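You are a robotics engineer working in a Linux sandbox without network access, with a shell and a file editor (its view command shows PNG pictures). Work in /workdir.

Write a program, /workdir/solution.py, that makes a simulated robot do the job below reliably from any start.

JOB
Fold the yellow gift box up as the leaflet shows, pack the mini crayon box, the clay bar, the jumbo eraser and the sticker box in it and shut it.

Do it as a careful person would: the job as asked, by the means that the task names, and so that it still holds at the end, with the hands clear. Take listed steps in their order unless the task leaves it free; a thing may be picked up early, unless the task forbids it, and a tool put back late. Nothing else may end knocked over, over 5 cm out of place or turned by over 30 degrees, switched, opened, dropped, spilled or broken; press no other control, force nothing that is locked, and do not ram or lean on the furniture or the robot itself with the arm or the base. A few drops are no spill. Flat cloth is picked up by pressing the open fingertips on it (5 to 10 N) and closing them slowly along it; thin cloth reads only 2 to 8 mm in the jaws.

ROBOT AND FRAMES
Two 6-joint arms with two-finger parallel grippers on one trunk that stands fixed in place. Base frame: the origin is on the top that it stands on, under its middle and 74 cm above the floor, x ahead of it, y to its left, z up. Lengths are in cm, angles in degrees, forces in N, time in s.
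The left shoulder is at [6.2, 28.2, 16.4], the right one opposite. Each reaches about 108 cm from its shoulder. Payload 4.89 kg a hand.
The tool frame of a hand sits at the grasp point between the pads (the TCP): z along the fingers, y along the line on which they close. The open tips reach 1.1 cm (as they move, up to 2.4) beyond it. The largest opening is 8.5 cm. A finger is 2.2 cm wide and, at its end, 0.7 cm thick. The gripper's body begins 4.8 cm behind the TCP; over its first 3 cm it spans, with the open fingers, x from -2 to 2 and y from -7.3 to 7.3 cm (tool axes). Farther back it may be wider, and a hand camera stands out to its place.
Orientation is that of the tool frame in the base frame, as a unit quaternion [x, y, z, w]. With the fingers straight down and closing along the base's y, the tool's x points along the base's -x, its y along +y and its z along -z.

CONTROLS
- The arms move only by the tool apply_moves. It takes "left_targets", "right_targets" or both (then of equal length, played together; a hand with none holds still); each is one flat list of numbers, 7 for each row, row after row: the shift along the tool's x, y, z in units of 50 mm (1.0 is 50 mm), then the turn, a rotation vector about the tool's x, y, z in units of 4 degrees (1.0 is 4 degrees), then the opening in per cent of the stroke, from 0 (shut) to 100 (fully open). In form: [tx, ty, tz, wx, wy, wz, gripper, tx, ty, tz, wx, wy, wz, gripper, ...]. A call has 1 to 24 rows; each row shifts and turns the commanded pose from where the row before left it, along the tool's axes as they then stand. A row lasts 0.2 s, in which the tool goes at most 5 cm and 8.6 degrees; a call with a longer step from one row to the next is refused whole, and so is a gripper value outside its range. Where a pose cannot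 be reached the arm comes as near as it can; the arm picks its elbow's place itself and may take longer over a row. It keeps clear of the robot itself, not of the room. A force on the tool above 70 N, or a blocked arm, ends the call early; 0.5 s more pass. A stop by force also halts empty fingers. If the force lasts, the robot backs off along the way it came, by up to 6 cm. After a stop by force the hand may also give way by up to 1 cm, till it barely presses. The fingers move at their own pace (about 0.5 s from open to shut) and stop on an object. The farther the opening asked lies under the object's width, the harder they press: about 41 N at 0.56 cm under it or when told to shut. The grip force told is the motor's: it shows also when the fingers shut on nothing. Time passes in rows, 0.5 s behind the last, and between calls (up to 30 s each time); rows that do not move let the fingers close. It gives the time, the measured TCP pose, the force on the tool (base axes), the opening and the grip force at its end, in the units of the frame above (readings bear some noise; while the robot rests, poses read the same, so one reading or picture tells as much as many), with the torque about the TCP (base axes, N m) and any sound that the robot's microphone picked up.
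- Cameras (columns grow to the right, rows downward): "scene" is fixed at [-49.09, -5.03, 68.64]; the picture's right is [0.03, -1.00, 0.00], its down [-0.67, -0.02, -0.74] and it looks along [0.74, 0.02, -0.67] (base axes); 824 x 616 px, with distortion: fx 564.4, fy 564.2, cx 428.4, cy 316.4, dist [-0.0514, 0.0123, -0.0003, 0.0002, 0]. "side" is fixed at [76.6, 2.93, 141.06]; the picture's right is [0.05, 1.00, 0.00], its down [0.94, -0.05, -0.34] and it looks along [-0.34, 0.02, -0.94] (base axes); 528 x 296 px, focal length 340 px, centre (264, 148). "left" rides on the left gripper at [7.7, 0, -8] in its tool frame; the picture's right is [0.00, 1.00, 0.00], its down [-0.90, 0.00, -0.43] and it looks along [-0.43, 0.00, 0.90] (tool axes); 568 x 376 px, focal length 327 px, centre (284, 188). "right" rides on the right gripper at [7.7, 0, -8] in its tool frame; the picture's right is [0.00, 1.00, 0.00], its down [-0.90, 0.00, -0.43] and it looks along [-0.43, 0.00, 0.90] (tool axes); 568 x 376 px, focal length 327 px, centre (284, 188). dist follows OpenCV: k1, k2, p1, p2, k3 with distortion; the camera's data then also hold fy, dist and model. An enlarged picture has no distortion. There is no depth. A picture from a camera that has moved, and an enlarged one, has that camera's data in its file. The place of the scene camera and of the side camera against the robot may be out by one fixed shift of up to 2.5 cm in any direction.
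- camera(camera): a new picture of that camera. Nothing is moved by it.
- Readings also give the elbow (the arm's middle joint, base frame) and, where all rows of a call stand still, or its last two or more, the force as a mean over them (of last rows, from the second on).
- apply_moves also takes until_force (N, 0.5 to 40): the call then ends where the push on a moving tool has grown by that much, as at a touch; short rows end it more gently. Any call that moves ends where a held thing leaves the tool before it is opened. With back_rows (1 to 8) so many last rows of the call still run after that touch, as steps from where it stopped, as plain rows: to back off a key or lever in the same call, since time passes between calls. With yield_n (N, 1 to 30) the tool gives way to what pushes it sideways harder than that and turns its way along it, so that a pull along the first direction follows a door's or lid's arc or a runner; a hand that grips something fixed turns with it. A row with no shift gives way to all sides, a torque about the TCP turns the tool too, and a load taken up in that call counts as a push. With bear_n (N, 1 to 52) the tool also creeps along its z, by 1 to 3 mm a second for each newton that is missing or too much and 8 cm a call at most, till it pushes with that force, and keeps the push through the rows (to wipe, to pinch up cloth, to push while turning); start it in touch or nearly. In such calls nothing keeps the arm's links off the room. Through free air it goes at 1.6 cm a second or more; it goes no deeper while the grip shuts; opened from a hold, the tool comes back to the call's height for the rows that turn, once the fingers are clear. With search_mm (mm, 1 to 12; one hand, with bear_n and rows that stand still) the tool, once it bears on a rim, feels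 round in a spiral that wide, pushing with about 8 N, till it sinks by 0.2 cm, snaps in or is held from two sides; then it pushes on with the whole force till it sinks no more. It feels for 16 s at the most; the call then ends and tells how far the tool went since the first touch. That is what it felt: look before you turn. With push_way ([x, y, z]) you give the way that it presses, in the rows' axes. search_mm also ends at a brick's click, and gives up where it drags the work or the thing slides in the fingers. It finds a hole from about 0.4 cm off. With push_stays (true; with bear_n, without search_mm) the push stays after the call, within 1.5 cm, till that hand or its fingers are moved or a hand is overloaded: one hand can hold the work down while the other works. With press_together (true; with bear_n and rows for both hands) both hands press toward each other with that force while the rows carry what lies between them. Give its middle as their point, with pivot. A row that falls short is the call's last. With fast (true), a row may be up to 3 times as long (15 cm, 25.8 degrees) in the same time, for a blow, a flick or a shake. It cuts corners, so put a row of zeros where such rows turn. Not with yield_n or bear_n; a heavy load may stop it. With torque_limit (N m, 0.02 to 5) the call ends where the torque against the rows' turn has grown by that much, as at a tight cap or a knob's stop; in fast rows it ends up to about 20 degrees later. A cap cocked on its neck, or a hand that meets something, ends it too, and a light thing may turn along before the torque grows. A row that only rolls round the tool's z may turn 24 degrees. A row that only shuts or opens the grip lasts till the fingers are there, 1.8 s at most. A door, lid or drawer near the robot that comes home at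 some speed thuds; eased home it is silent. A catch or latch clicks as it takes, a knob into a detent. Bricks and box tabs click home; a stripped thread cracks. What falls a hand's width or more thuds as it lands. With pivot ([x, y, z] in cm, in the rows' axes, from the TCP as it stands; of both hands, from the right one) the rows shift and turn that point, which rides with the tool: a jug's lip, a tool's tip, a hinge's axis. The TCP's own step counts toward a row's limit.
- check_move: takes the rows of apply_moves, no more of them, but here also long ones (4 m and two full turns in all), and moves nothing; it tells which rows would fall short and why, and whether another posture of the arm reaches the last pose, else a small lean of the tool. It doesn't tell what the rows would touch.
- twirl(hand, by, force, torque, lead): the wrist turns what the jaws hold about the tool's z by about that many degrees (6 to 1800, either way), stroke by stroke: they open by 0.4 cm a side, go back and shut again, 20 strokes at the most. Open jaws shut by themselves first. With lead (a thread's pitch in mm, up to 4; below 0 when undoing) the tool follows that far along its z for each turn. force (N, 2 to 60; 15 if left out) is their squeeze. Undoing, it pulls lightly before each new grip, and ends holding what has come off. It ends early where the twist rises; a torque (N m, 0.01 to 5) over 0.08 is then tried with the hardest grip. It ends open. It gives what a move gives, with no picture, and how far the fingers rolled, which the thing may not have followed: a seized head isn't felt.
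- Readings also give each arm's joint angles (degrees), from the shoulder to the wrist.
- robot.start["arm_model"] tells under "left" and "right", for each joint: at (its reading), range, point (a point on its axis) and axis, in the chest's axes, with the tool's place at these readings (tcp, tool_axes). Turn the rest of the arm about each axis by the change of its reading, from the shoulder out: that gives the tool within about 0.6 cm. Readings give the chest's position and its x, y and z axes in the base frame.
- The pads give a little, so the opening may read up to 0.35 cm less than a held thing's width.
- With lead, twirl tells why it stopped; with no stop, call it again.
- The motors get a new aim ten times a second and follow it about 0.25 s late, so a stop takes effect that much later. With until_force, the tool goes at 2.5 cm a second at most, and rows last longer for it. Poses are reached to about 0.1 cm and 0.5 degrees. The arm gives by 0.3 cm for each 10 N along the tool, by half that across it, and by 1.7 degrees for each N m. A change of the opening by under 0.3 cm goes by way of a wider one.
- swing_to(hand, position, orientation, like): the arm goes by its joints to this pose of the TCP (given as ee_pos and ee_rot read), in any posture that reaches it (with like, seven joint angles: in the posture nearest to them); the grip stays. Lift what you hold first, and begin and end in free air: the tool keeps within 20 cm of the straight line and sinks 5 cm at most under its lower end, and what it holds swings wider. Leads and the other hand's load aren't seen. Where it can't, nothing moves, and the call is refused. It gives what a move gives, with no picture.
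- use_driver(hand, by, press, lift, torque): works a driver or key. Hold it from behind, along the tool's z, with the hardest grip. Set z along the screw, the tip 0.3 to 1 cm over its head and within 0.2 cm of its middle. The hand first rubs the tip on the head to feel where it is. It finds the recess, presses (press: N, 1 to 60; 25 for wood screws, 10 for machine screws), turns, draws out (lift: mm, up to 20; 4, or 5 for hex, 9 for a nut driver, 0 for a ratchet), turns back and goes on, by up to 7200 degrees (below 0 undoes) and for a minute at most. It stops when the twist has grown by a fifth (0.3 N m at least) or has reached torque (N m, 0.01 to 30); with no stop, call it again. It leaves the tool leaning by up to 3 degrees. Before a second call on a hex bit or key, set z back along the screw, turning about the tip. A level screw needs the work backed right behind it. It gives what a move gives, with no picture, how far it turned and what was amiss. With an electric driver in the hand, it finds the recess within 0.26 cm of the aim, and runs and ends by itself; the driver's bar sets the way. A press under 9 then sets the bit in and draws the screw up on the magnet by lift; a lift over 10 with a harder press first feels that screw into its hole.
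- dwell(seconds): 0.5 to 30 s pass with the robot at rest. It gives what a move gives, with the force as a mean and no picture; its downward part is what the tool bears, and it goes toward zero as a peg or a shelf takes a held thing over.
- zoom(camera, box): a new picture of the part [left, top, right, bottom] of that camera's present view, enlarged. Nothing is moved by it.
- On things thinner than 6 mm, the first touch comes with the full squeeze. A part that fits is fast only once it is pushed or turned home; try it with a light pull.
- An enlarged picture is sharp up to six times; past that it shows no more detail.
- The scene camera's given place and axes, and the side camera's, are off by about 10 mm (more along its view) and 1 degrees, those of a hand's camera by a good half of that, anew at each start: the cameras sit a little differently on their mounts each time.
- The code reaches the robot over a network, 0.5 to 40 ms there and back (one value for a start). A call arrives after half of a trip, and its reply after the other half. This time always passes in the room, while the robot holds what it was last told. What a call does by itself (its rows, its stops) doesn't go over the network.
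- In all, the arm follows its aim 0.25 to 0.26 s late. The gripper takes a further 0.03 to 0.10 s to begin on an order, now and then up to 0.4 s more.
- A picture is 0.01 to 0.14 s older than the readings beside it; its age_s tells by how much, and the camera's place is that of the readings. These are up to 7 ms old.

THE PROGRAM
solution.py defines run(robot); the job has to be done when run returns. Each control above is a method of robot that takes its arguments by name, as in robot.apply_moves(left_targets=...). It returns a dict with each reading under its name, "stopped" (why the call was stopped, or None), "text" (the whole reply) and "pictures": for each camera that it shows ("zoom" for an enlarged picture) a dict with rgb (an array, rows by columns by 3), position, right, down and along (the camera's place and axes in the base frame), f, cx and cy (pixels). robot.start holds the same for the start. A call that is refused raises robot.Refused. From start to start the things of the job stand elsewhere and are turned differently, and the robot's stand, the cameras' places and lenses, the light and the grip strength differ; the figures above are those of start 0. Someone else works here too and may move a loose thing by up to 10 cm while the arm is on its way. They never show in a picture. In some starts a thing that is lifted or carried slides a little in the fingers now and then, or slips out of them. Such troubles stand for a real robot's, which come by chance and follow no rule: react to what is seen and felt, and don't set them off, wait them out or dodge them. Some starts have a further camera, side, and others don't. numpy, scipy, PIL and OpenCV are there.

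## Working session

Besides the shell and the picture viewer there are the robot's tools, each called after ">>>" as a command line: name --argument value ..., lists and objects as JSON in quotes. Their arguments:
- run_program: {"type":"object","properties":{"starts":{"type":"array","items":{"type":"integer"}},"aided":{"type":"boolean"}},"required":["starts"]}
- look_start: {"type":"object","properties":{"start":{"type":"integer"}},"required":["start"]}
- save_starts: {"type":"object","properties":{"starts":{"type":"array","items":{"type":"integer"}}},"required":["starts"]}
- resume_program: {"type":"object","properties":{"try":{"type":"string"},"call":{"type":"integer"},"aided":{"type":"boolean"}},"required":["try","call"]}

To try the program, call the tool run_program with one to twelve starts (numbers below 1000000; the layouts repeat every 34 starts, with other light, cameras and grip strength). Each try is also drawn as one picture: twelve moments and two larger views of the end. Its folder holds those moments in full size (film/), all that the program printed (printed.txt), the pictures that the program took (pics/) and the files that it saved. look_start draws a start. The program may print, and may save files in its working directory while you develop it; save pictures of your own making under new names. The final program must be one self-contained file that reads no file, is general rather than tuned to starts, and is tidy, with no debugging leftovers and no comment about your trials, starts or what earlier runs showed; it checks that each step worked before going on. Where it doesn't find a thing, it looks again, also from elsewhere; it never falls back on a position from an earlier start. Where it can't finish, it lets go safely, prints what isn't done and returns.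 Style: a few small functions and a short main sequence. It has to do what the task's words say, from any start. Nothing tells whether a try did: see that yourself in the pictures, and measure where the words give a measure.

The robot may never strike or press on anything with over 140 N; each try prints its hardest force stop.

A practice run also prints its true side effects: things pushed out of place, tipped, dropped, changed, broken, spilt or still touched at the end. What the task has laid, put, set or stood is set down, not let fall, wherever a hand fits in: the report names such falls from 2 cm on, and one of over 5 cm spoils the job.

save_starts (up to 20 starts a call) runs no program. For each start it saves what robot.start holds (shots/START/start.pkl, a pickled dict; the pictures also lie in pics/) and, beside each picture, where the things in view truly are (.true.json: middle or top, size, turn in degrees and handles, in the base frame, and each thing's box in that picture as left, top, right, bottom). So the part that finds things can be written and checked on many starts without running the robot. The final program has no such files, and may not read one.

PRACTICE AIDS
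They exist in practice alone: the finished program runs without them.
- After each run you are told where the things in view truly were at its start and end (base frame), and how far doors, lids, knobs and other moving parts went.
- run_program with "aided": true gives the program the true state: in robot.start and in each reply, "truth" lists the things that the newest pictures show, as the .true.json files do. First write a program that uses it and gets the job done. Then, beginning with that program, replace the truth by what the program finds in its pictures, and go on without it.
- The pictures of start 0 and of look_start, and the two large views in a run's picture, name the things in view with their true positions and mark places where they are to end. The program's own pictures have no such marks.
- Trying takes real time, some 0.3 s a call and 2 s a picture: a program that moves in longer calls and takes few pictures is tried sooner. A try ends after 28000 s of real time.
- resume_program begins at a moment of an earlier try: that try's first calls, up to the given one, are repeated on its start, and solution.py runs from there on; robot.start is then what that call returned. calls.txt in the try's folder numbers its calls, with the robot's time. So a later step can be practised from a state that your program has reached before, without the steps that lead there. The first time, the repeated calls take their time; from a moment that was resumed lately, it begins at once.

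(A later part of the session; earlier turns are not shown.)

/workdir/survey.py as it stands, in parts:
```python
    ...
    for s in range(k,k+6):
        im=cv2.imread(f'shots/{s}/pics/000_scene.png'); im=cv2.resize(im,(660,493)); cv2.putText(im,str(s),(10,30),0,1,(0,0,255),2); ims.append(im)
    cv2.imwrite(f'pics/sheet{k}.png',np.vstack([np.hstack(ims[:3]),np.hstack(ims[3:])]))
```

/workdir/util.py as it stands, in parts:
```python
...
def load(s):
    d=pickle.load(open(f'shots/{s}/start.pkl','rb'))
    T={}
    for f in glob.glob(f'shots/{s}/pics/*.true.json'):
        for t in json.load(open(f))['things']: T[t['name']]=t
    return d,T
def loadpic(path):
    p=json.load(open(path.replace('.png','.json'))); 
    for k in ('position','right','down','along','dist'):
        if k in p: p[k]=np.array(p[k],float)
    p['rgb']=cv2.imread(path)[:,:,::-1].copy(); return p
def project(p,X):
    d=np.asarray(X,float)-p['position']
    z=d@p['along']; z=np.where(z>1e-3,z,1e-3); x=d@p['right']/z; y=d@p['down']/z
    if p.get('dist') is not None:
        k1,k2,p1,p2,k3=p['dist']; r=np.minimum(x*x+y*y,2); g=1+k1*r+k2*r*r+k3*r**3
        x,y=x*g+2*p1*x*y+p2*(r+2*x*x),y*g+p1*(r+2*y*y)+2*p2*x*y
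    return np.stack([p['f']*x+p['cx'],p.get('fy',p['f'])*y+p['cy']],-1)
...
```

```bash
cd /workdir && cat kin.py leaf.py mk.sh res.sh sm.sh lg.sh dev.py; cat runs/067_start123/log.txt | head -60
```

```text
import numpy as np
from scipy.spatial.transform import Rotation as Rot
def _r(v,a): return Rot.from_rotvec(np.array(v,float)*np.radians(a)).as_matrix()
LIM=np.array([[-170,170],[-95,112],[2,164],[-66,273],[-170,170],[-175,175]],float)
# left arm at zero: upper arm up, forearm up ; right arm is the mirror image in y
def fk(h,q):
    """q: 6 angles. returns tcp,R,points"""
    q1,q2,q3,q4,q5,q6=q
    A=_r([0,0,-1],q1); b=np.array([6,42,16.4])
    sh=b+A@[0,-13.8,0]; B=A@_r([0,1,0],q2)
    e0=sh+B@[0,0,42.5]; e1=e0+A@[0,13.1,0]; C=B@_r([0,1,0],q3)
    w1=e1+C@[0,0,39.2]; w2=w1+A@[0,-12.7,0]; D=C@_r([0,-1,0],q4)
    w3=w2+D@[10,0,0]; E=D@_r([1,0,0],q5-90); F=E@_r([0,0,1],q6)
    R=F@np.diag([-1.,1,-1]); fl=w3+R[:,2]*10; tcp=w3+R[:,2]*24.2
    P=np.array([b,sh,e0,e1,w1,w2,w3,fl,tcp])
    if h=='right':
        M=np.diag([1.,-1,1]); P=P@M; R=M@R@M
    return P[-1],R,P
def ik(h,p,R,flip=False):
    p=np.array(p,float)
    if h=='right':
        M=np.diag([1.,-1,1]); p=M@p; R=M@R@M
    w=p-R[:,2]*24.2-[6,42,16.4]; r=np.hypot(w[0],w[1]); off=13.4
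    if r<off+1e-6: return None
    a=np.arctan2(w[1],w[0])+np.arcsin(off/r)
    A=_r([0,0,1],np.degrees(a)); F=A.T@R@np.diag([-1.,1,-1]); z=F[:,2]
    t=np.arcsin(np.clip(-z[1],-1,1)); pit=np.arctan2(z[0],z[2])
    if flip: t=np.pi-t; pit+=np.pi
    q5=(np.degrees(t)+90+180)%360-180
    D=_r([0,1,0],np.degrees(pit)); G=(D@_r([1,0,0],np.degrees(t))).T@F; q6=np.degrees(np.arctan2(G[1,0],G[0,0]))
    u=A.T@w-D@[10,0,0]; L=np.hypot(u[0],u[2]); c=(L*L-42.5**2-39.2**2)/(2*42.5*39.2)
    if abs(c)>1: return None
    q3=np.arccos(c); q2=np.arctan2(u[0],u[2])-np.arctan2(39.2*np.sin(q3),42.5+39.2*np.cos(q3))
    q4=(np.degrees(q2+q3-pit)+76)%360-76
    return np.array([-np.degrees(a),np.degrees(q2),np.degrees(q3),q4,q5,q6])
if __name__=='__main__':
    from util import *
    np.set_printoptions(precision=2,suppress=True)
    for s in range(3):
        d,T=load(s)
        for h in('left','right'):
            q=np.delete(d['arm_model'][h]['at'],2); p,R,P=fk(h,q)
            print(p-d[h+'_ee_pos'],(P[3]-d[h+'_elbow']),ik(h,d[h+'_ee_pos'],Rot.from_quat(d[h+'_ee_rot']).as_matrix())-q)
    print(ik('right',[38.94,-6.3,28.06],Rot.from_quat([0.952, 0.306, -0.001, -0.002]).as_matrix()))
import cv2,numpy as np
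ims=[cv2.imread(f'runs/005_start{s}/pics/00{k}_zoom.png') for s,k in ((9,2),(2,3),(9,4),(2,5))]
cv2.imwrite('pics/leaf.png',np.vstack([np.hstack(ims[:2]),np.hstack(ims[2:])]))
#!/bin/bash
# mk.sh        -> final program ; mk.sh dev [tail.py] -> with logging
cd /workdir; cat src/a_base.py src/b_vision.py src/c_moves.py src/d_pack.py > solution.py
[ "$1" = dev ] && cat dev.py $2 >> solution.py
python -c "import ast;ast.parse(open('solution.py').read())"
#!/bin/bash
# res.sh RUN_startS 'step name' ['stop step'] : build a dev program that resumes at that step; prints the call number
cd /workdir; L=$(grep -h "\"step\": \"$2" runs/$1*/states.txt | head -1)
echo "RESUME.update(json.loads('''$L'''))" > tr.py; [ -n "$3" ] && echo "STOP[0]='$3'" >> tr.py
[ -n "$4" ] && cat $4 >> tr.py
./mk.sh dev tr.py; ls -d runs/$1*; echo $L | grep -o '"call.*'
#!/bin/bash
# very short summary of a run number: steps with real time, failures, odd replies
for d in runs/$1_start*; do echo "=== $d"; grep -e FAIL -e '##' -e '!!' $d/log.txt | cut -c1-230; echo "drags $(grep -c drag_blank $d/log.txt) turns $(grep -c turn_blank $d/log.txt) spots $(grep -c ' spot ' $d/log.txt)"; grep -A3 'shut box' $d/log.txt | head -2| cut -c1-200; 
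python - $d <<'P'
import sys,re,numpy as np
step='';best={}
for l in open(sys.argv[1]+'/moves.txt'):
    if l[0]=='*': step=l[2:].strip(); continue
    m=re.search(r'F \[(.*?)\]',l); f=np.linalg.norm([float(x) for x in m.group(1).split()])
    if f>36: print('  force',round(f),step,l[:90].strip())
P
done
#!/bin/bash
# compact logs of a run number
for d in runs/$1_start*; do echo "=== $d"; grep -v -e dwell -e '^ *File' -e '\^\^' -e '~~' -e 'raise_flap\|fold_ear\|^  ->' $d/log.txt | cut -c1-${2:-150} | tail -${3:-12}; done


# ======== DEV ========
import sys, traceback, json, time
T0=time.time()
np.set_printoptions(precision=2, suppress=True, linewidth=200)
SH={'left side':'Ls','right side':'Rs','left front ear':'Lfe','right front ear':'Rfe','left back ear':'Lbe','right back ear':'Rbe','front wall':'F','wall top':'T','inner wall':'I','back wall':'B','lid':'Lid','left lid wing':'Lw','right lid wing':'Rw','lid flap':'Tk'}
LOG=open('log.txt','w'); MV=open('moves.txt','w')
def log(*a): print(*a,file=LOG,flush=True)
RIG=[]; TRUTH={}; CALL=[0]; VERB=[False]
class Spy:
    def __init__(s,r): s.r=r; s.start=r.start; s.Refused=r.Refused
    def __getattr__(s,n):
        def f(**k):
            r=getattr(s.r,n)(**k); CALL[0]+=1
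            if n=='camera':
                TRUTH.clear(); TRUTH.update({t['name']:t for t in r.get('truth',[])})
            else:
                h='left' if 'left_targets' in k else 'right'
                odd=[l[:170] for l in r['text'].split('\n') if any(w in l for w in ('heard','out of reach','stopped in')) and 'as much as was asked' not in l]
                if odd: log('  !!',CALL[0],f"t{r['time']:.0f}",odd)
                if n=='dwell' and k['seconds']>1: log('  dwell',CALL[0],r['left_ft_force'],r['right_ft_force'])
                if n=='apply_moves':
                    R_=Rotation.from_quat(r[h+'_ee_rot']).as_matrix(); b=RIG[0].box if RIG else None; tp=np.array(r[h+'_ee_pos'])+R_[:,2]*tip_length(r[h+'_finger_gap']); F=np.array(r[h+'_ft_force'])
                    print(CALL[0],f"t{r['time']:.0f}",h[0],len(k[h+'_targets'])//7,'tip',b.local(tp) if b else tp,'F',(F@b.axes if b else F).round(1),'gap',r[h+'_finger_gap'],r['stopped'] or '',file=MV,flush=True)
                if VERB[0] and n=='apply_moves': log('    mv',CALL[0],h,len(k[h+'_targets'])//7,r[h+'_ee_pos'],r[h+'_ft_force'],r[h+'_finger_gap'])
            return r
        return f
def angles(): return ' '.join(f"{SH.get(k[16:],k[16:])}={v['now']:.0f}" for k,v in sorted(TRUTH.items()) if 'now' in v and abs(v['now'])>1.5)
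def err(shape,fr):
    isbox=getattr(shape,'colour',0) is yellow
    t=TRUTH.get({'tray':'blue goods tray'}.get(shape.name,shape.name)) or (TRUTH.get('yellow gift box') if isbox else None)
    if not t or fr is None: return ''
    a=t['yaw']-(0 if shape.name=='tray' else 90); c=np.array(t['centre'])
    if isbox and t.get('tilt',0)>10: c=c+unit(a)*7.15*(1-np.cos(np.radians(t['tilt'])))
    return f"err {(fr.origin-c*[1,1,0])@fr.axes[:,:2]} {wrap(fr.angle-a,0,180):.1f}"
_find=Eye.find
def find_(s,shape,*a,**k):
    f=_find(s,shape,*a,**k); log(' find',CALL[0],shape.name,f.pose,err(shape,f),angles(),s.error*[1,1,1,1,1,1,100] if k.get('learn') else ''); return f
Eye.find=find_
_spot=Eye.spot
def spot_(s,good):
    f=_spot(s,good); log(' spot',CALL[0],good.name,f and f.pose,err(good,f)); return f
Eye.spot=spot_
def traced(n):
    g=globals()[n]
    def f(*a,**k):
        log(n,'@',CALL[0],f'{time.time()-T0:.0f}s'); r=g(*a,**k)
        if isinstance(r,(float,bool,np.bool_)): log('  ->',round(float(r),2))
        return r
    globals()[n]=f
for n in 'drag_blank turn_blank raise_flap fold_ear roll_inner_wall take_side_wall swing_lid'.split(): traced(n)
_sees=Eye.sees_card
def sees_(s,fr,*pts):
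    c=s.view.colours(fr.world([pts]),s.error); log(' sees',yellow(c)[0],'HIDDEN' if (c.max(-1)<25).any() else '',angles()); return _sees(s,fr,*pts)
Eye.sees_card=sees_
def peek(rig,tag='',cams=('scene','right','left')):
    T={}
    for c in cams: rig.right.robot.camera(camera=c); T.update(TRUTH)
    TRUTH.update(T); t=T.get('yellow gift box',{}); log('##',tag,t.get('centre'),t.get('yaw',90)-90,t.get('tilt'),angles())
def state(rig):
    p=lambda f:f and f.pose.round(2).tolist()
    return dict(box=p(rig.box),tray=p(rig.tray),home=p(rig.tray_home),error=rig.eye.error.round(4).tolist(),bal=rig.eye.balance.round(3).tolist(),room=rig.left.headroom,heard=rig.left.heard+rig.right.heard)
def restore(rig,st):
    f=lambda p:p and Frame(*p)
    rig.box,rig.tray,rig.tray_home=f(st['box']),f(st['tray']),f(st['home']); rig.eye.error=np.array(st['error']); rig.eye.balance=np.array(st.get('bal',[1,1,1])); rig.keep_above(st['room']); rig.left.heard=st['heard']
    for a in (rig.left,rig.right):
        if a.gap()<.3: a.aim=(*a.aim[:2],0)
STF=open('states.txt','w'); RESUME={}; STOP=[None]
def wrapstep(name,step):
    def f(rig):
        RIG[:]=[rig]
        if RESUME: CALL[0]=RESUME['call']; restore(rig,RESUME); RESUME.clear()
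        if name==STOP[0]: raise SystemExit
        log('*',name,'@',CALL[0],f'{time.time()-T0:.0f}s'); print('*',name,file=MV); print(json.dumps(dict(state(rig),step=name,call=CALL[0])),file=STF,flush=True)
        try: step(rig)
        except Exception:
            log('FAIL',[f'{f.name}:{f.lineno}' for f in traceback.extract_tb(sys.exc_info()[2]) if f.name!='f'],repr(sys.exc_info()[1])); peek(rig,'fail'); raise
    return f
_run=run
def run(robot):
    try:
        if 'trial' in globals():
            rig=Rig(Spy(robot)); RIG[:]=[rig]; trial(rig); raise SystemExit
        names=[n for n,_ in STEPS]
        STEPS[:]=[(n,wrapstep(n,f)) for n,f in STEPS][names.index(RESUME['step']) if RESUME else 0:]
        _run(Spy(robot))
    except SystemExit: print('partial trial ended')
* find the tray @ 0 0s
 find 7 tray [ 34.6   -9.45 125.8 ]   
 find 13 tray [ 34.68  -9.52 125.56]   [-0.06 -0.14  0.64  0.07 -0.04 -0.    0.22]
* slide the tray aside @ 13 28s
 find 16 tray [ 34.7   -9.55 125.61]   
 find 26 tray [ 33.7  -24.88 125.48]   
* lay out the flat box @ 26 57s
 find 29 flat box [18.15 24.59 53.39]   [-0.15  0.03  0.69  0.3   0.11 -0.03 -0.12]
drag_blank @ 30 69s
 find 40 flat box [23.95 16.62 42.46]   
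drag_blank @ 41 97s
 find 51 flat box [27.61 10.45 38.54]   
turn_blank @ 52 118s
 find 62 flat box [29.36  6.72 25.43]   
 find 69 flat box [29.33  6.76 25.51]   [-0.17  0.09  0.67  0.41  0.15 -0.06 -0.11]
* raise the right side wall @ 69 147s
raise_flap @ 74 156s
  dwell 83 [-4.1, 4.7, 23.9] [1.4, -3.7, 8.2]
  !! 89 t162 ['heard: thud, thud']
 find 90 box [29.26  6.92 25.6 ]   
 sees [-0.15]  
* raise the left side wall @ 90 193s
raise_flap @ 95 200s
  dwell 104 [-2.5, 4.5, 7.0] [-0.4, -5.4, 23.4]
 find 112 box [29.43  6.8  25.78]   
 sees [-0.14]  
* fold in the front ears @ 112 237s
fold_ear @ 116 243s
  dwell 121 [0.7, 0.8, 0.5] [-2.0, -2.7, 24.8]
fold_ear @ 122 264s
  dwell 128 [1.0, 0.8, -0.2] [-1.5, -3.1, 25.5]
 find 136 lid [29.39  6.83 25.73]   
 sees [-0.15 -0.14]  
* raise the front wall @ 136 291s
 sees [-0.14 -0.14]  
raise_flap @ 140 296s
  dwell 153 [3.3, 1.0, 0.6] [-4.9, -3.5, 23.9]
  dwell 160 [3.7, 3.4, -3.0] [-3.2, -1.1, 25.1]
 find 169 lid [29.36  6.84 25.38]   
* lock the inner wall @ 169 362s
roll_inner_wall @ 173 367s
  !! 194 t362 ['heard: click, click']
 find 203 lid [29.39  6.69 25.75]   
 sees [-0.14]  
* fold in the back ears @ 203 427s
fold_ear @ 208 437s
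  dwell 213 [-1.4, 1.7, 24.6] [-0.6, -0.1, -0.5]
fold_ear @ 214 459s
  dwell 220 [-0.1, 0.1, 25.1] [-0.2, -0.3, 0.2]
 find 227 lid [29.55  6.81 24.28]   
 sees [-0.14 -0.14]  
* crease the back wall @ 227 486s
take_side_wall @ 227 486s
  dwell 237 [-3.4, 1.3, 25.7] [4.4, 2.0, 1.0]
 find 246 lid [ 41.89  -1.55 -25.13]   
 sees [0.11]  
* fold the right flap of the lid @ 246 531s
raise_flap @ 251 540s
  dwell 260 [-3.6, 4.5, 25.3] [0.0, -0.6, 3.9]
 sees [-0.14]  
```

```bash
cd /workdir && sed -n 1,100p runs/067_start123/moves.txt; cat runs/067_start123/printed.txt | tail -20; sed -n 70,92p runs/067_start123/calls.txt | cut -c1-200
```

```text
* find the tray
1 t1 l 3 tip [58.22 32.03 31.6 ] F [-0.7  0.  -0.2] gap 0.0 
2 t4 r 11 tip [39.97 -4.52 35.65] F [-0.4  0.1  0.2] gap 0.0 
5 t6 r 1 tip [40.04 -4.52 35.67] F [-0.9  0.6  0.1] gap 0.0 
8 t12 r 20 tip [ 35.77 -12.83  23.4 ] F [-0.1 -0.7  1.2] gap 0.0 
11 t18 r 21 tip [35.53 -5.87 23.65] F [-0.5  0.6  0.5] gap 0.0 
* slide the tray aside
14 t19 r 1 tip [35.68 -5.96 23.66] F [ 0.6 -0.2 -0.1] gap 0.0 
17 t23 r 8 tip [41.28 -4.65  8.91] F [ 0.5 -1.1  0.8] gap 2.41 
18 t25 r 7 tip [41.44 -4.71  1.87] F [ 0.  -0.6  0.3] gap 2.41 
19 t26 r 3 tip [41.57 -4.71  0.63] F [0.1 0.3 0.6] gap 2.41 
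20 t27 r 2 tip [41.58 -4.71  0.63] F [1.  0.2 0.3] gap 0.28 
21 t29 r 8 tip [ 40.57 -20.14   0.67] F [-0.4 -0.2 -0.9] gap 0.28 
22 t30 r 2 tip [ 40.57 -20.14   0.79] F [ 0.3 -0.7  0.7] gap 2.38 
23 t31 r 2 tip [ 40.65 -20.17   9.17] F [ 0.6  0.7 -0.3] gap 2.38 
24 t33 r 8 tip [ 34.99 -21.39  23.33] F [0.2 0.1 0.1] gap 0.0 
* lay out the flat box
27 t39 r 18 tip [20.99 10.71 35.11] F [ 0.   0.8 -0.5] gap 0.0 
30 t44 r 16 tip [ 39.99 -17.83  17.64] F [ 0.5 -0.4  0.2] gap 0.0 
31 t47 r 12 tip [23.43 26.83  2.75] F [0.3 0.  0.3] gap 0.0 
32 t49 r 6 tip [22.99 27.05  1.39] F [0.4 0.6 0.4] gap 0.0 
33 t50 r 7 tip [23.04 27.05  0.47] F [ 0.4 -0.4  0.8] gap 0.0 stopped in row 6 (right hand): the force on the tool changed by as much as was asked; the commanded pose now lies on the row's line, as far along as the tool got
34 t52 r 4 tip [23.04 27.06  0.36] F [-2.1 -2.6 12.3] gap 0.0 
35 t55 r 15 tip [30.78 14.39  0.38] F [-3.7  3.7 10.2] gap 0.0 
36 t56 r 1 tip [30.82 14.31  2.5 ] F [-0.5 -0.1 -0.2] gap 0.0 
37 t58 r 9 tip [ 39.9  -18.22  17.73] F [0.6 0.1 1. ] gap 0.0 
38 t62 r 16 tip [21.26 10.75 34.9 ] F [ 0.2 -0.2  0.6] gap 0.0 
41 t67 r 16 tip [ 39.94 -18.27  17.5 ] F [0.3 0.4 0.8] gap 0.0 
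42 t70 r 10 tip [25.17 18.21  3.19] F [-0.1 -0.1  0.8] gap 0.0 
43 t72 r 6 tip [25.02 18.23  1.25] F [-0.2  0.1  0.7] gap 0.0 
44 t73 r 7 tip [25.04 18.23  0.48] F [1.1 0.  0.1] gap 0.0 stopped in row 5 (right hand): the force on the tool changed by as much as was asked; the commanded pose now lies on the row's line, as far along as the tool got
45 t74 r 4 tip [25.02 18.25  0.36] F [-1.9 -2.9 12.6] gap 0.0 
46 t77 r 10 tip [29.73  9.92  0.36] F [-1.9  4.8  9.9] gap 0.0 
47 t78 r 1 tip [29.82  9.64  2.63] F [-0.1 -0.8 -0.9] gap 0.0 
48 t80 r 8 tip [ 39.93 -18.01  17.39] F [-0.4 -0.6 -0.4] gap 0.0 
49 t83 r 15 tip [22.41  9.16 35.64] F [0.4 0.4 0. ] gap 0.0 
52 t88 r 15 tip [ 40.16 -17.94  17.55] F [-1.6 -0.7  1.6] gap 0.0 
53 t92 r 12 tip [33.62 27.62  2.87] F [-0.6 -0.1  0.5] gap 0.0 
54 t93 r 6 tip [33.3  27.95  0.9 ] F [-0.1 -0.3  0. ] gap 0.0 
55 t95 r 7 tip [33.3  27.83 -0.01] F [ 0.5 -0.2  0.4] gap 0.0 stopped in row 7 (right hand): the force on the tool changed by as much as was asked; the commanded pose now lies on the row's line, as far along as the tool got
56 t98 r 9 tip [39.78 21.53  0.  ] F [-1.4  1.   3.7] gap 0.0 
57 t98 r 1 tip [39.53 22.36  0.18] F [-0.1  0.2 -0.3] gap 0.0 
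58 t99 r 1 tip [39.5  22.39  3.01] F [ 0.   0.5 -1. ] gap 0.0 
59 t102 r 10 tip [ 39.87 -17.77  17.62] F [-0.9  0.5 -0.7] gap 0.0 
60 t105 r 15 tip [23.51  7.89 36.05] F [-0.1  0.6  0.3] gap 0.0 
63 t108 r 3 tip [26.58  3.47 27.79] F [-0.2 -0.6  0.1] gap 0.0 
66 t114 r 24 tip [24.99  6.31 27.35] F [ 0.2 -0.7 -0.5] gap 0.0 
67 t115 r 1 tip [24.98  6.47 27.47] F [-0.1 -0.4  1. ] gap 0.0 
* raise the right side wall
70 t118 r 8 tip [ -1.14 -26.9   17.33] F [-0.2  0.8 -0.4] gap 0.0 
71 t123 l 21 tip [0.01 1.58 9.09] F [-0.9 -0.   0.7] gap 0.0 
72 t125 l 7 tip [-0.04  1.63  1.23] F [ 1.7  0.2 -0.6] gap 0.0 
73 t126 l 7 tip [-0.05  1.65  0.47] F [-0.3 -0.8  0.5] gap 0.0 stopped in row 5 (left hand): the force on the tool changed by as much as was asked; the commanded pose now lies on the row's line, as far along as the tool got
74 t128 l 4 tip [-0.03  1.61  0.32] F [-1.4  3.6 22.8] gap 0.0 
75 t130 r 8 tip [ -0.57 -15.58   9.03] F [-0.3  0.  -0.7] gap 0.0 
76 t132 r 8 tip [ -0.45 -15.87   0.94] F [0.3 0.2 1.2] gap 0.0 
77 t134 r 4 tip [ -0.55 -15.21   0.26] F [-0.3  0.1 -0.2] gap 0.0 
78 t134 r 2 tip [ -0.48 -14.95   0.01] F [ 0.2 -0.5  1. ] gap 0.0 
79 t136 r 5 tip [ -0.48 -14.48   0.21] F [ -0.6 -11.9   0.2] gap 0.0 
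80 t140 r 15 tip [ -0.48 -11.33   4.57] F [-3.2 -7.6  8.7] gap 0.0 
81 t141 r 3 tip [ -0.55 -15.15   2.37] F [-0.1 -1.2 -0.2] gap 0.0 
82 t144 r 14 tip [-0.41 -6.92  2.22] F [ -1.9 -14.7  18.3] gap 0.0 
84 t153 r 5 tip [ -0.51 -11.63   3.17] F [ 0.1 -0.3  0. ] gap 0.0 
85 t154 r 2 tip [ -0.64 -11.53   8.98] F [0.6 0.4 0.3] gap 0.0 
86 t155 l 2 tip [-0.12  1.47  8.11] F [ 0.  -0.1 -0.2] gap 0.0 
87 t159 l 14 tip [21.6  15.49 17.65] F [-0.8 -0.7 -0.4] gap 0.0 
88 t160 r 6 tip [-3.9   3.59 27.36] F [-0.4 -0.6  0.2] gap 0.0 
* raise the left side wall
91 t164 r 8 tip [ -1.13 -26.89  17.51] F [-0.8  0.6 -0.3] gap 0.0 
92 t166 r 6 tip [-0.36 -1.76  9.03] F [ 0.8  0.1 -0.2] gap 0.0 
93 t168 r 7 tip [ 0.26 -1.46  1.37] F [ 0.6 -0.2 -1.1] gap 0.0 
94 t169 r 7 tip [ 0.29 -1.5   0.43] F [-0.2  0.2  1.6] gap 0.0 stopped in row 6 (right hand): the force on the tool changed by as much as was asked; the commanded pose now lies on the row's line, as far along as the tool got
95 t171 r 4 tip [ 0.32 -1.48  0.3 ] F [-6.  -1.8 23.5] gap 0.0 
96 t172 l 6 tip [-0.51 15.66  9.  ] F [ 0.3 -0.   0.1] gap 0.0 
97 t175 l 8 tip [-0.48 15.66  1.05] F [ 0.9 -0.1  0.2] gap 0.0 
98 t176 l 5 tip [-0.49 15.36  0.13] F [0.2 0.  0.6] gap 0.0 
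99 t177 l 3 tip [-0.56 14.87  0.11] F [ 0.  -0.2 -0.4] gap 0.0 
100 t179 l 5 tip [-0.5  14.54  0.05] F [-0.5 12.3  2.8] gap 0.0 
101 t182 l 15 tip [-0.52 11.44  4.54] F [-1.8  9.  12.5] gap 0.0 
102 t184 l 3 tip [-0.67 15.4   2.15] F [-0.6 -0.1  0.2] gap 0.0 
103 t187 l 14 tip [-0.25  6.77  2.26] F [-0.9 15.7 19.2] gap 0.0 
105 t196 l 5 tip [-0.26 11.55  3.4 ] F [ 0.1  0.4 -0.6] gap 0.0 
106 t197 l 2 tip [-0.17 11.74  9.  ] F [-0.6 -0.7 -0.3] gap 0.0 
107 t198 r 2 tip [ 0.29 -1.25  8.12] F [-0.   0.4 -0.4] gap 0.0 
108 t200 l 6 tip [21.67 15.16 17.44] F [ 0.5 -0.5 -0.2] gap 0.0 
109 t200 r 1 tip [ 0.29 -1.28  8.99] F [ 0.2 -1.  -0.4] gap 0.0 
110 t204 r 14 tip [-4.04  3.65 27.53] F [0.7 0.3 0.1] gap 0.0 
* fold in the front ears
113 t207 r 5 tip [-4.01 -0.    9.45] F [-0.5  0.5  0.4] gap 0.0 
114 t209 r 8 tip [-4.2   0.03  1.2 ] F [-0.3  0.3  0.1] gap 0.0 
115 t210 r 7 tip [-4.22  0.01  0.51] F [-1.4  0.7  0.7] gap 0.0 stopped in row 5 (right hand): the force on the tool changed by as much as was asked; the commanded pose now lies on the row's line, as far along as the tool got
116 t212 r 4 tip [-4.21  0.01  0.34] F [-3.6 -3.3 25.8] gap 0.0 
117 t215 l 13 tip [ 9.19 12.59  9.04] F [-0.3  0.6 -0.1] gap 0.0 
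118 t217 l 7 tip [ 8.92 12.64  1.58] F [ 0.2  0.  -0.2] gap 0.0 
119 t218 l 2 tip [ 9.25 12.31  0.79] F [-0.5  0.4  0.1] gap 0.0 
120 t222 l 18 tip [4.79 5.36 0.9 ] F [ 0.6 -0.3  0.2] gap 0.0 
122 t230 l 6 tip [9.66 6.07 0.88] F [ 0.5 -1.1  0.1] gap 0.0 
123 t231 l 2 tip [9.66 6.11 8.91] F [0.  0.1 0.4] gap 0.0 
124 t233 l 5 tip [  9.17 -12.79   9.29] F [-0.4  0.6 -0.2] gap 0.0 
125 t235 l 7 tip [  9.05 -12.6    1.4 ] F [-0.5  1.1  0.6] gap 0.0 
The box is folded, packed and shut.
70 118.2 s apply_moves
71 123.0 s apply_moves
72 124.9 s apply_moves
73 126.5 s apply_moves
74 127.9 s apply_moves
75 130.0 s apply_moves
76 132.2 s apply_moves
77 133.5 s apply_moves
78 134.5 s apply_moves
79 136.0 s apply_moves
80 139.6 s apply_moves
81 140.7 s apply_moves
82 144.1 s apply_moves
83 151.6 s dwell
84 153.2 s apply_moves
85 154.1 s apply_moves
86 155.2 s apply_moves
87 158.6 s apply_moves
88 160.5 s apply_moves
89 161.5 s dwell
90 161.5 s camera
91 163.8 s apply_moves
92 165.5 s apply_moves
```

```bash
cd /workdir && python -c "
import cv2,numpy as np
ims=[cv2.imread('runs/067_start123/film/'+n) for n in ('00_0s.png','02_62s.png','03_102s.png','04_130s.png')]
print(ims[0].shape)
cv2.imwrite('/tmp/a.png',np.vstack([np.hstack(ims[:2]),np.hstack(ims[2:])]))"
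```

```text
(400, 640, 3)
```

View /tmp/a.png

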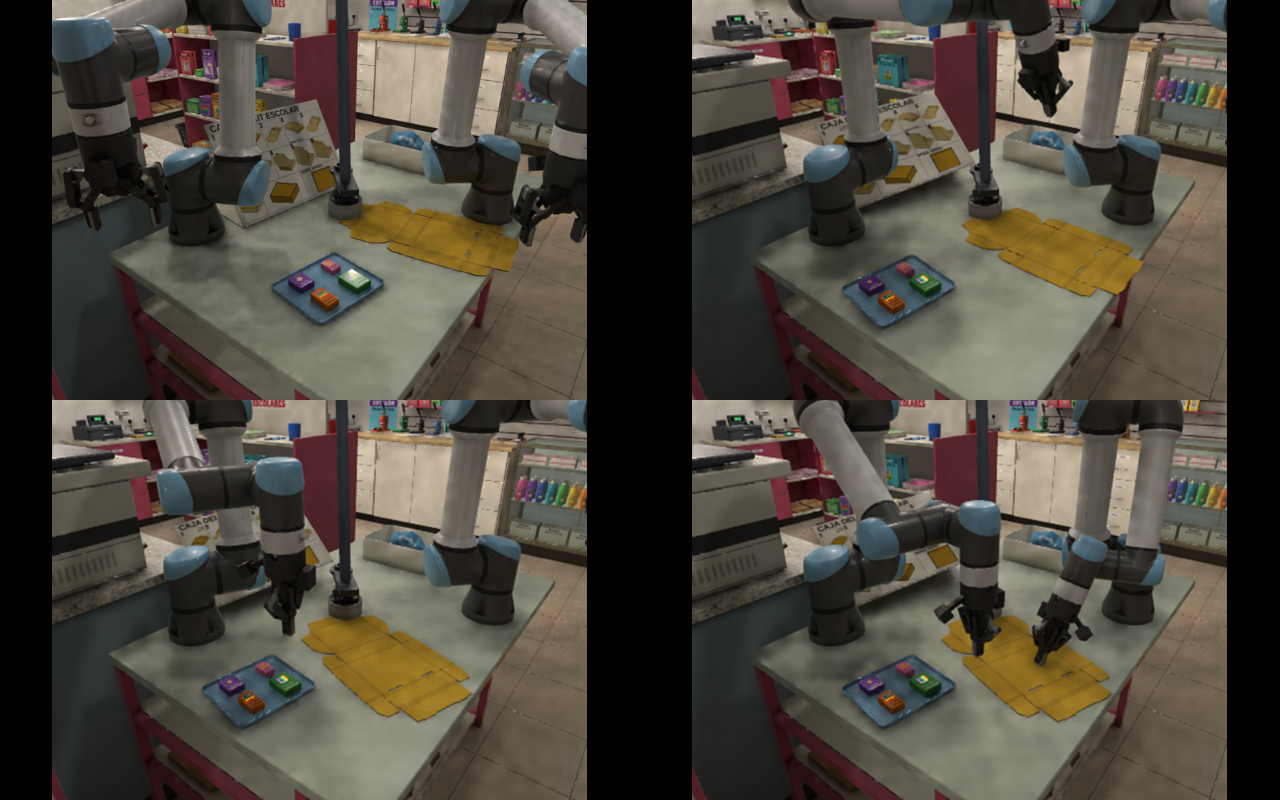

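```bash
cd /workdir && ls shots | head -50 | tr '\n' ' '; ls shots/21 shots/21/pics; cat util.py; python - <<'P'
import json
T=json.load(open(__import__('glob').glob('/workdir/shots/21/pics/*scene*.true.json')[0]))
print(json.dumps(T)[:1500])
P
```

```text
0 1 10 11 12 13 14 15 16 17 18 19 2 20 21 22 23 24 25 26 27 28 29 3 30 31 32 33 34 35 36 37 38 39 4 5 6 7 8 9 shots/21:
pics
start.pkl

shots/21/pics:
000_left.json
000_left.png
000_left.true.json
000_right.json
000_right.png
000_right.true.json
000_scene.json
000_scene.png
000_scene.true.json
000_side.json
000_side.png
000_side.true.json
import pickle,json,glob,os,cv2,numpy as np
def load(s):
    d=pickle.load(open(f'shots/{s}/start.pkl','rb'))
    T={}
    for f in glob.glob(f'shots/{s}/pics/*.true.json'):
        for t in json.load(open(f))['things']: T[t['name']]=t
    return d,T
def loadpic(path):
    p=json.load(open(path.replace('.png','.json'))); 
    for k in ('position','right','down','along','dist'):
        if k in p: p[k]=np.array(p[k],float)
    p['rgb']=cv2.imread(path)[:,:,::-1].copy(); return p
def project(p,X):
    d=np.asarray(X,float)-p['position']
    z=d@p['along']; z=np.where(z>1e-3,z,1e-3); x=d@p['right']/z; y=d@p['down']/z
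    if p.get('dist') is not None:
        k1,k2,p1,p2,k3=p['dist']; r=np.minimum(x*x+y*y,2); g=1+k1*r+k2*r*r+k3*r**3
        x,y=x*g+2*p1*x*y+p2*(r+2*x*x),y*g+p1*(r+2*y*y)+2*p2*x*y
    return np.stack([p['f']*x+p['cx'],p.get('fy',p['f'])*y+p['cy']],-1)
def ortho(p,c,ang,ur,vr,res,z=0.3):
    """columns: u along ang; rows: -v"""
    a=np.radians(ang); u=np.arange(ur[0],ur[1],1/res); v=np.arange(vr[1],vr[0],-1/res)
    U,V=np.meshgrid(u,v)
    X=np.stack([c[0]+U*np.cos(a)-V*np.sin(a),c[1]+U*np.sin(a)+V*np.cos(a),np.full_like(U,z)],-1)
    q=project(p,X).astype(np.float32)
    return cv2.remap(p['rgb'],q[...,0]-.5,q[...,1]-.5,cv2.INTER_LINEAR)
{"time_s": 0.0, "things": [{"name": "yellow gift box", "centre": [18.2, 24.7, 0.2], "size": [17.3, 14.3, 0.3], "yaw": 143.0, "tilt": 0, "foot_top_z": [0.0, 0.3], "box": [501, 322, 595, 379]}, {"name": "mini crayon box", "centre": [35.0, -3.7, 1.3], "size": [4.5, 6.0, 1.8], "yaw": -54.0, "tilt": 0, "foot_top_z": [0.4, 2.2], "box": [404, 399, 450, 435]}, {"name": "yellow gift box inside", "top": [18.1, 24.6, 0.3], "size": [14.6, 10.6], "yaw": 143.0}, {"name": "clay bar", "centre": [40.3, -11.0, 1.3], "size": [3.2, 5.5, 1.8], "yaw": -54.0, "tilt": 0, "foot_top_z": [0.4, 2.2], "box": [368, 428, 409, 461]}, {"name": "jumbo eraser", "centre": [28.8, -8.1, 1.2], "size": [2.6, 4.2, 1.6], "yaw": -54.0, "tilt": 0, "foot_top_z": [0.4, 2.0], "box": [378, 387, 407, 411]}, {"name": "sticker box", "centre": [34.0, -15.5, 1.3], "size": [4.0, 4.5, 1.7], "yaw": -54.0, "tilt": 0, "foot_top_z": [0.4, 2.1], "box": [334, 409, 372, 440]}, {"name": "yellow gift box left front ear", "centre": [32.9, 25.9, 0.2], "handles": [[33.5, 28.3, 0.2]], "moves": "turns", "axis": [0.8, -0.6, 0.0], "pivot": [31.2, 23.6, 0.2], "now": -0.0, "shut_open": [90.0, 0.0], "box":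 [571, 379, 609, 398]}, {"name": "yellow gift box inner wall", "centre": [27.2, 36.8, 0.2], "handles": [[28.1, 38.0, 0.2]], "moves": "turns", "axis": [0.8, -0.6, 0.0], "pivot": [25.7, 34.9, 0.2], "now": -0.0, "shut_open": [90.0, 0.0], "box": [608, 340, 647, 390]}]}
```

```bash
cd /workdir && python - <<'P'
from util import *
ims=[]
for s in range(34):
    p=loadpic(f'shots/{s}/pics/000_scene.png')
    im=p['rgb'][:,:,::-1].copy()
    # crop about (-10,-15,10)
    c=project(p,[-10,-12,10]); r=np.linalg.norm(np.array([-10,-12,10])-p['position']); h=int(p['f']*48/r)
    im=cv2.getRectSubPix(im,(2*h,int(1.6*h)),tuple(map(float,c))); im=cv2.resize(im,(270,216))
    cv2.putText(im,str(s),(4,18),0,.7,(0,0,255),2); ims.append(im)
ims+= [np.zeros_like(ims[0])]*2
cv2.imwrite('/tmp/a.png',np.vstack([np.hstack(ims[i:i+6]) for i in range(0,36,6)]))
P
```

```text
(no output)
```

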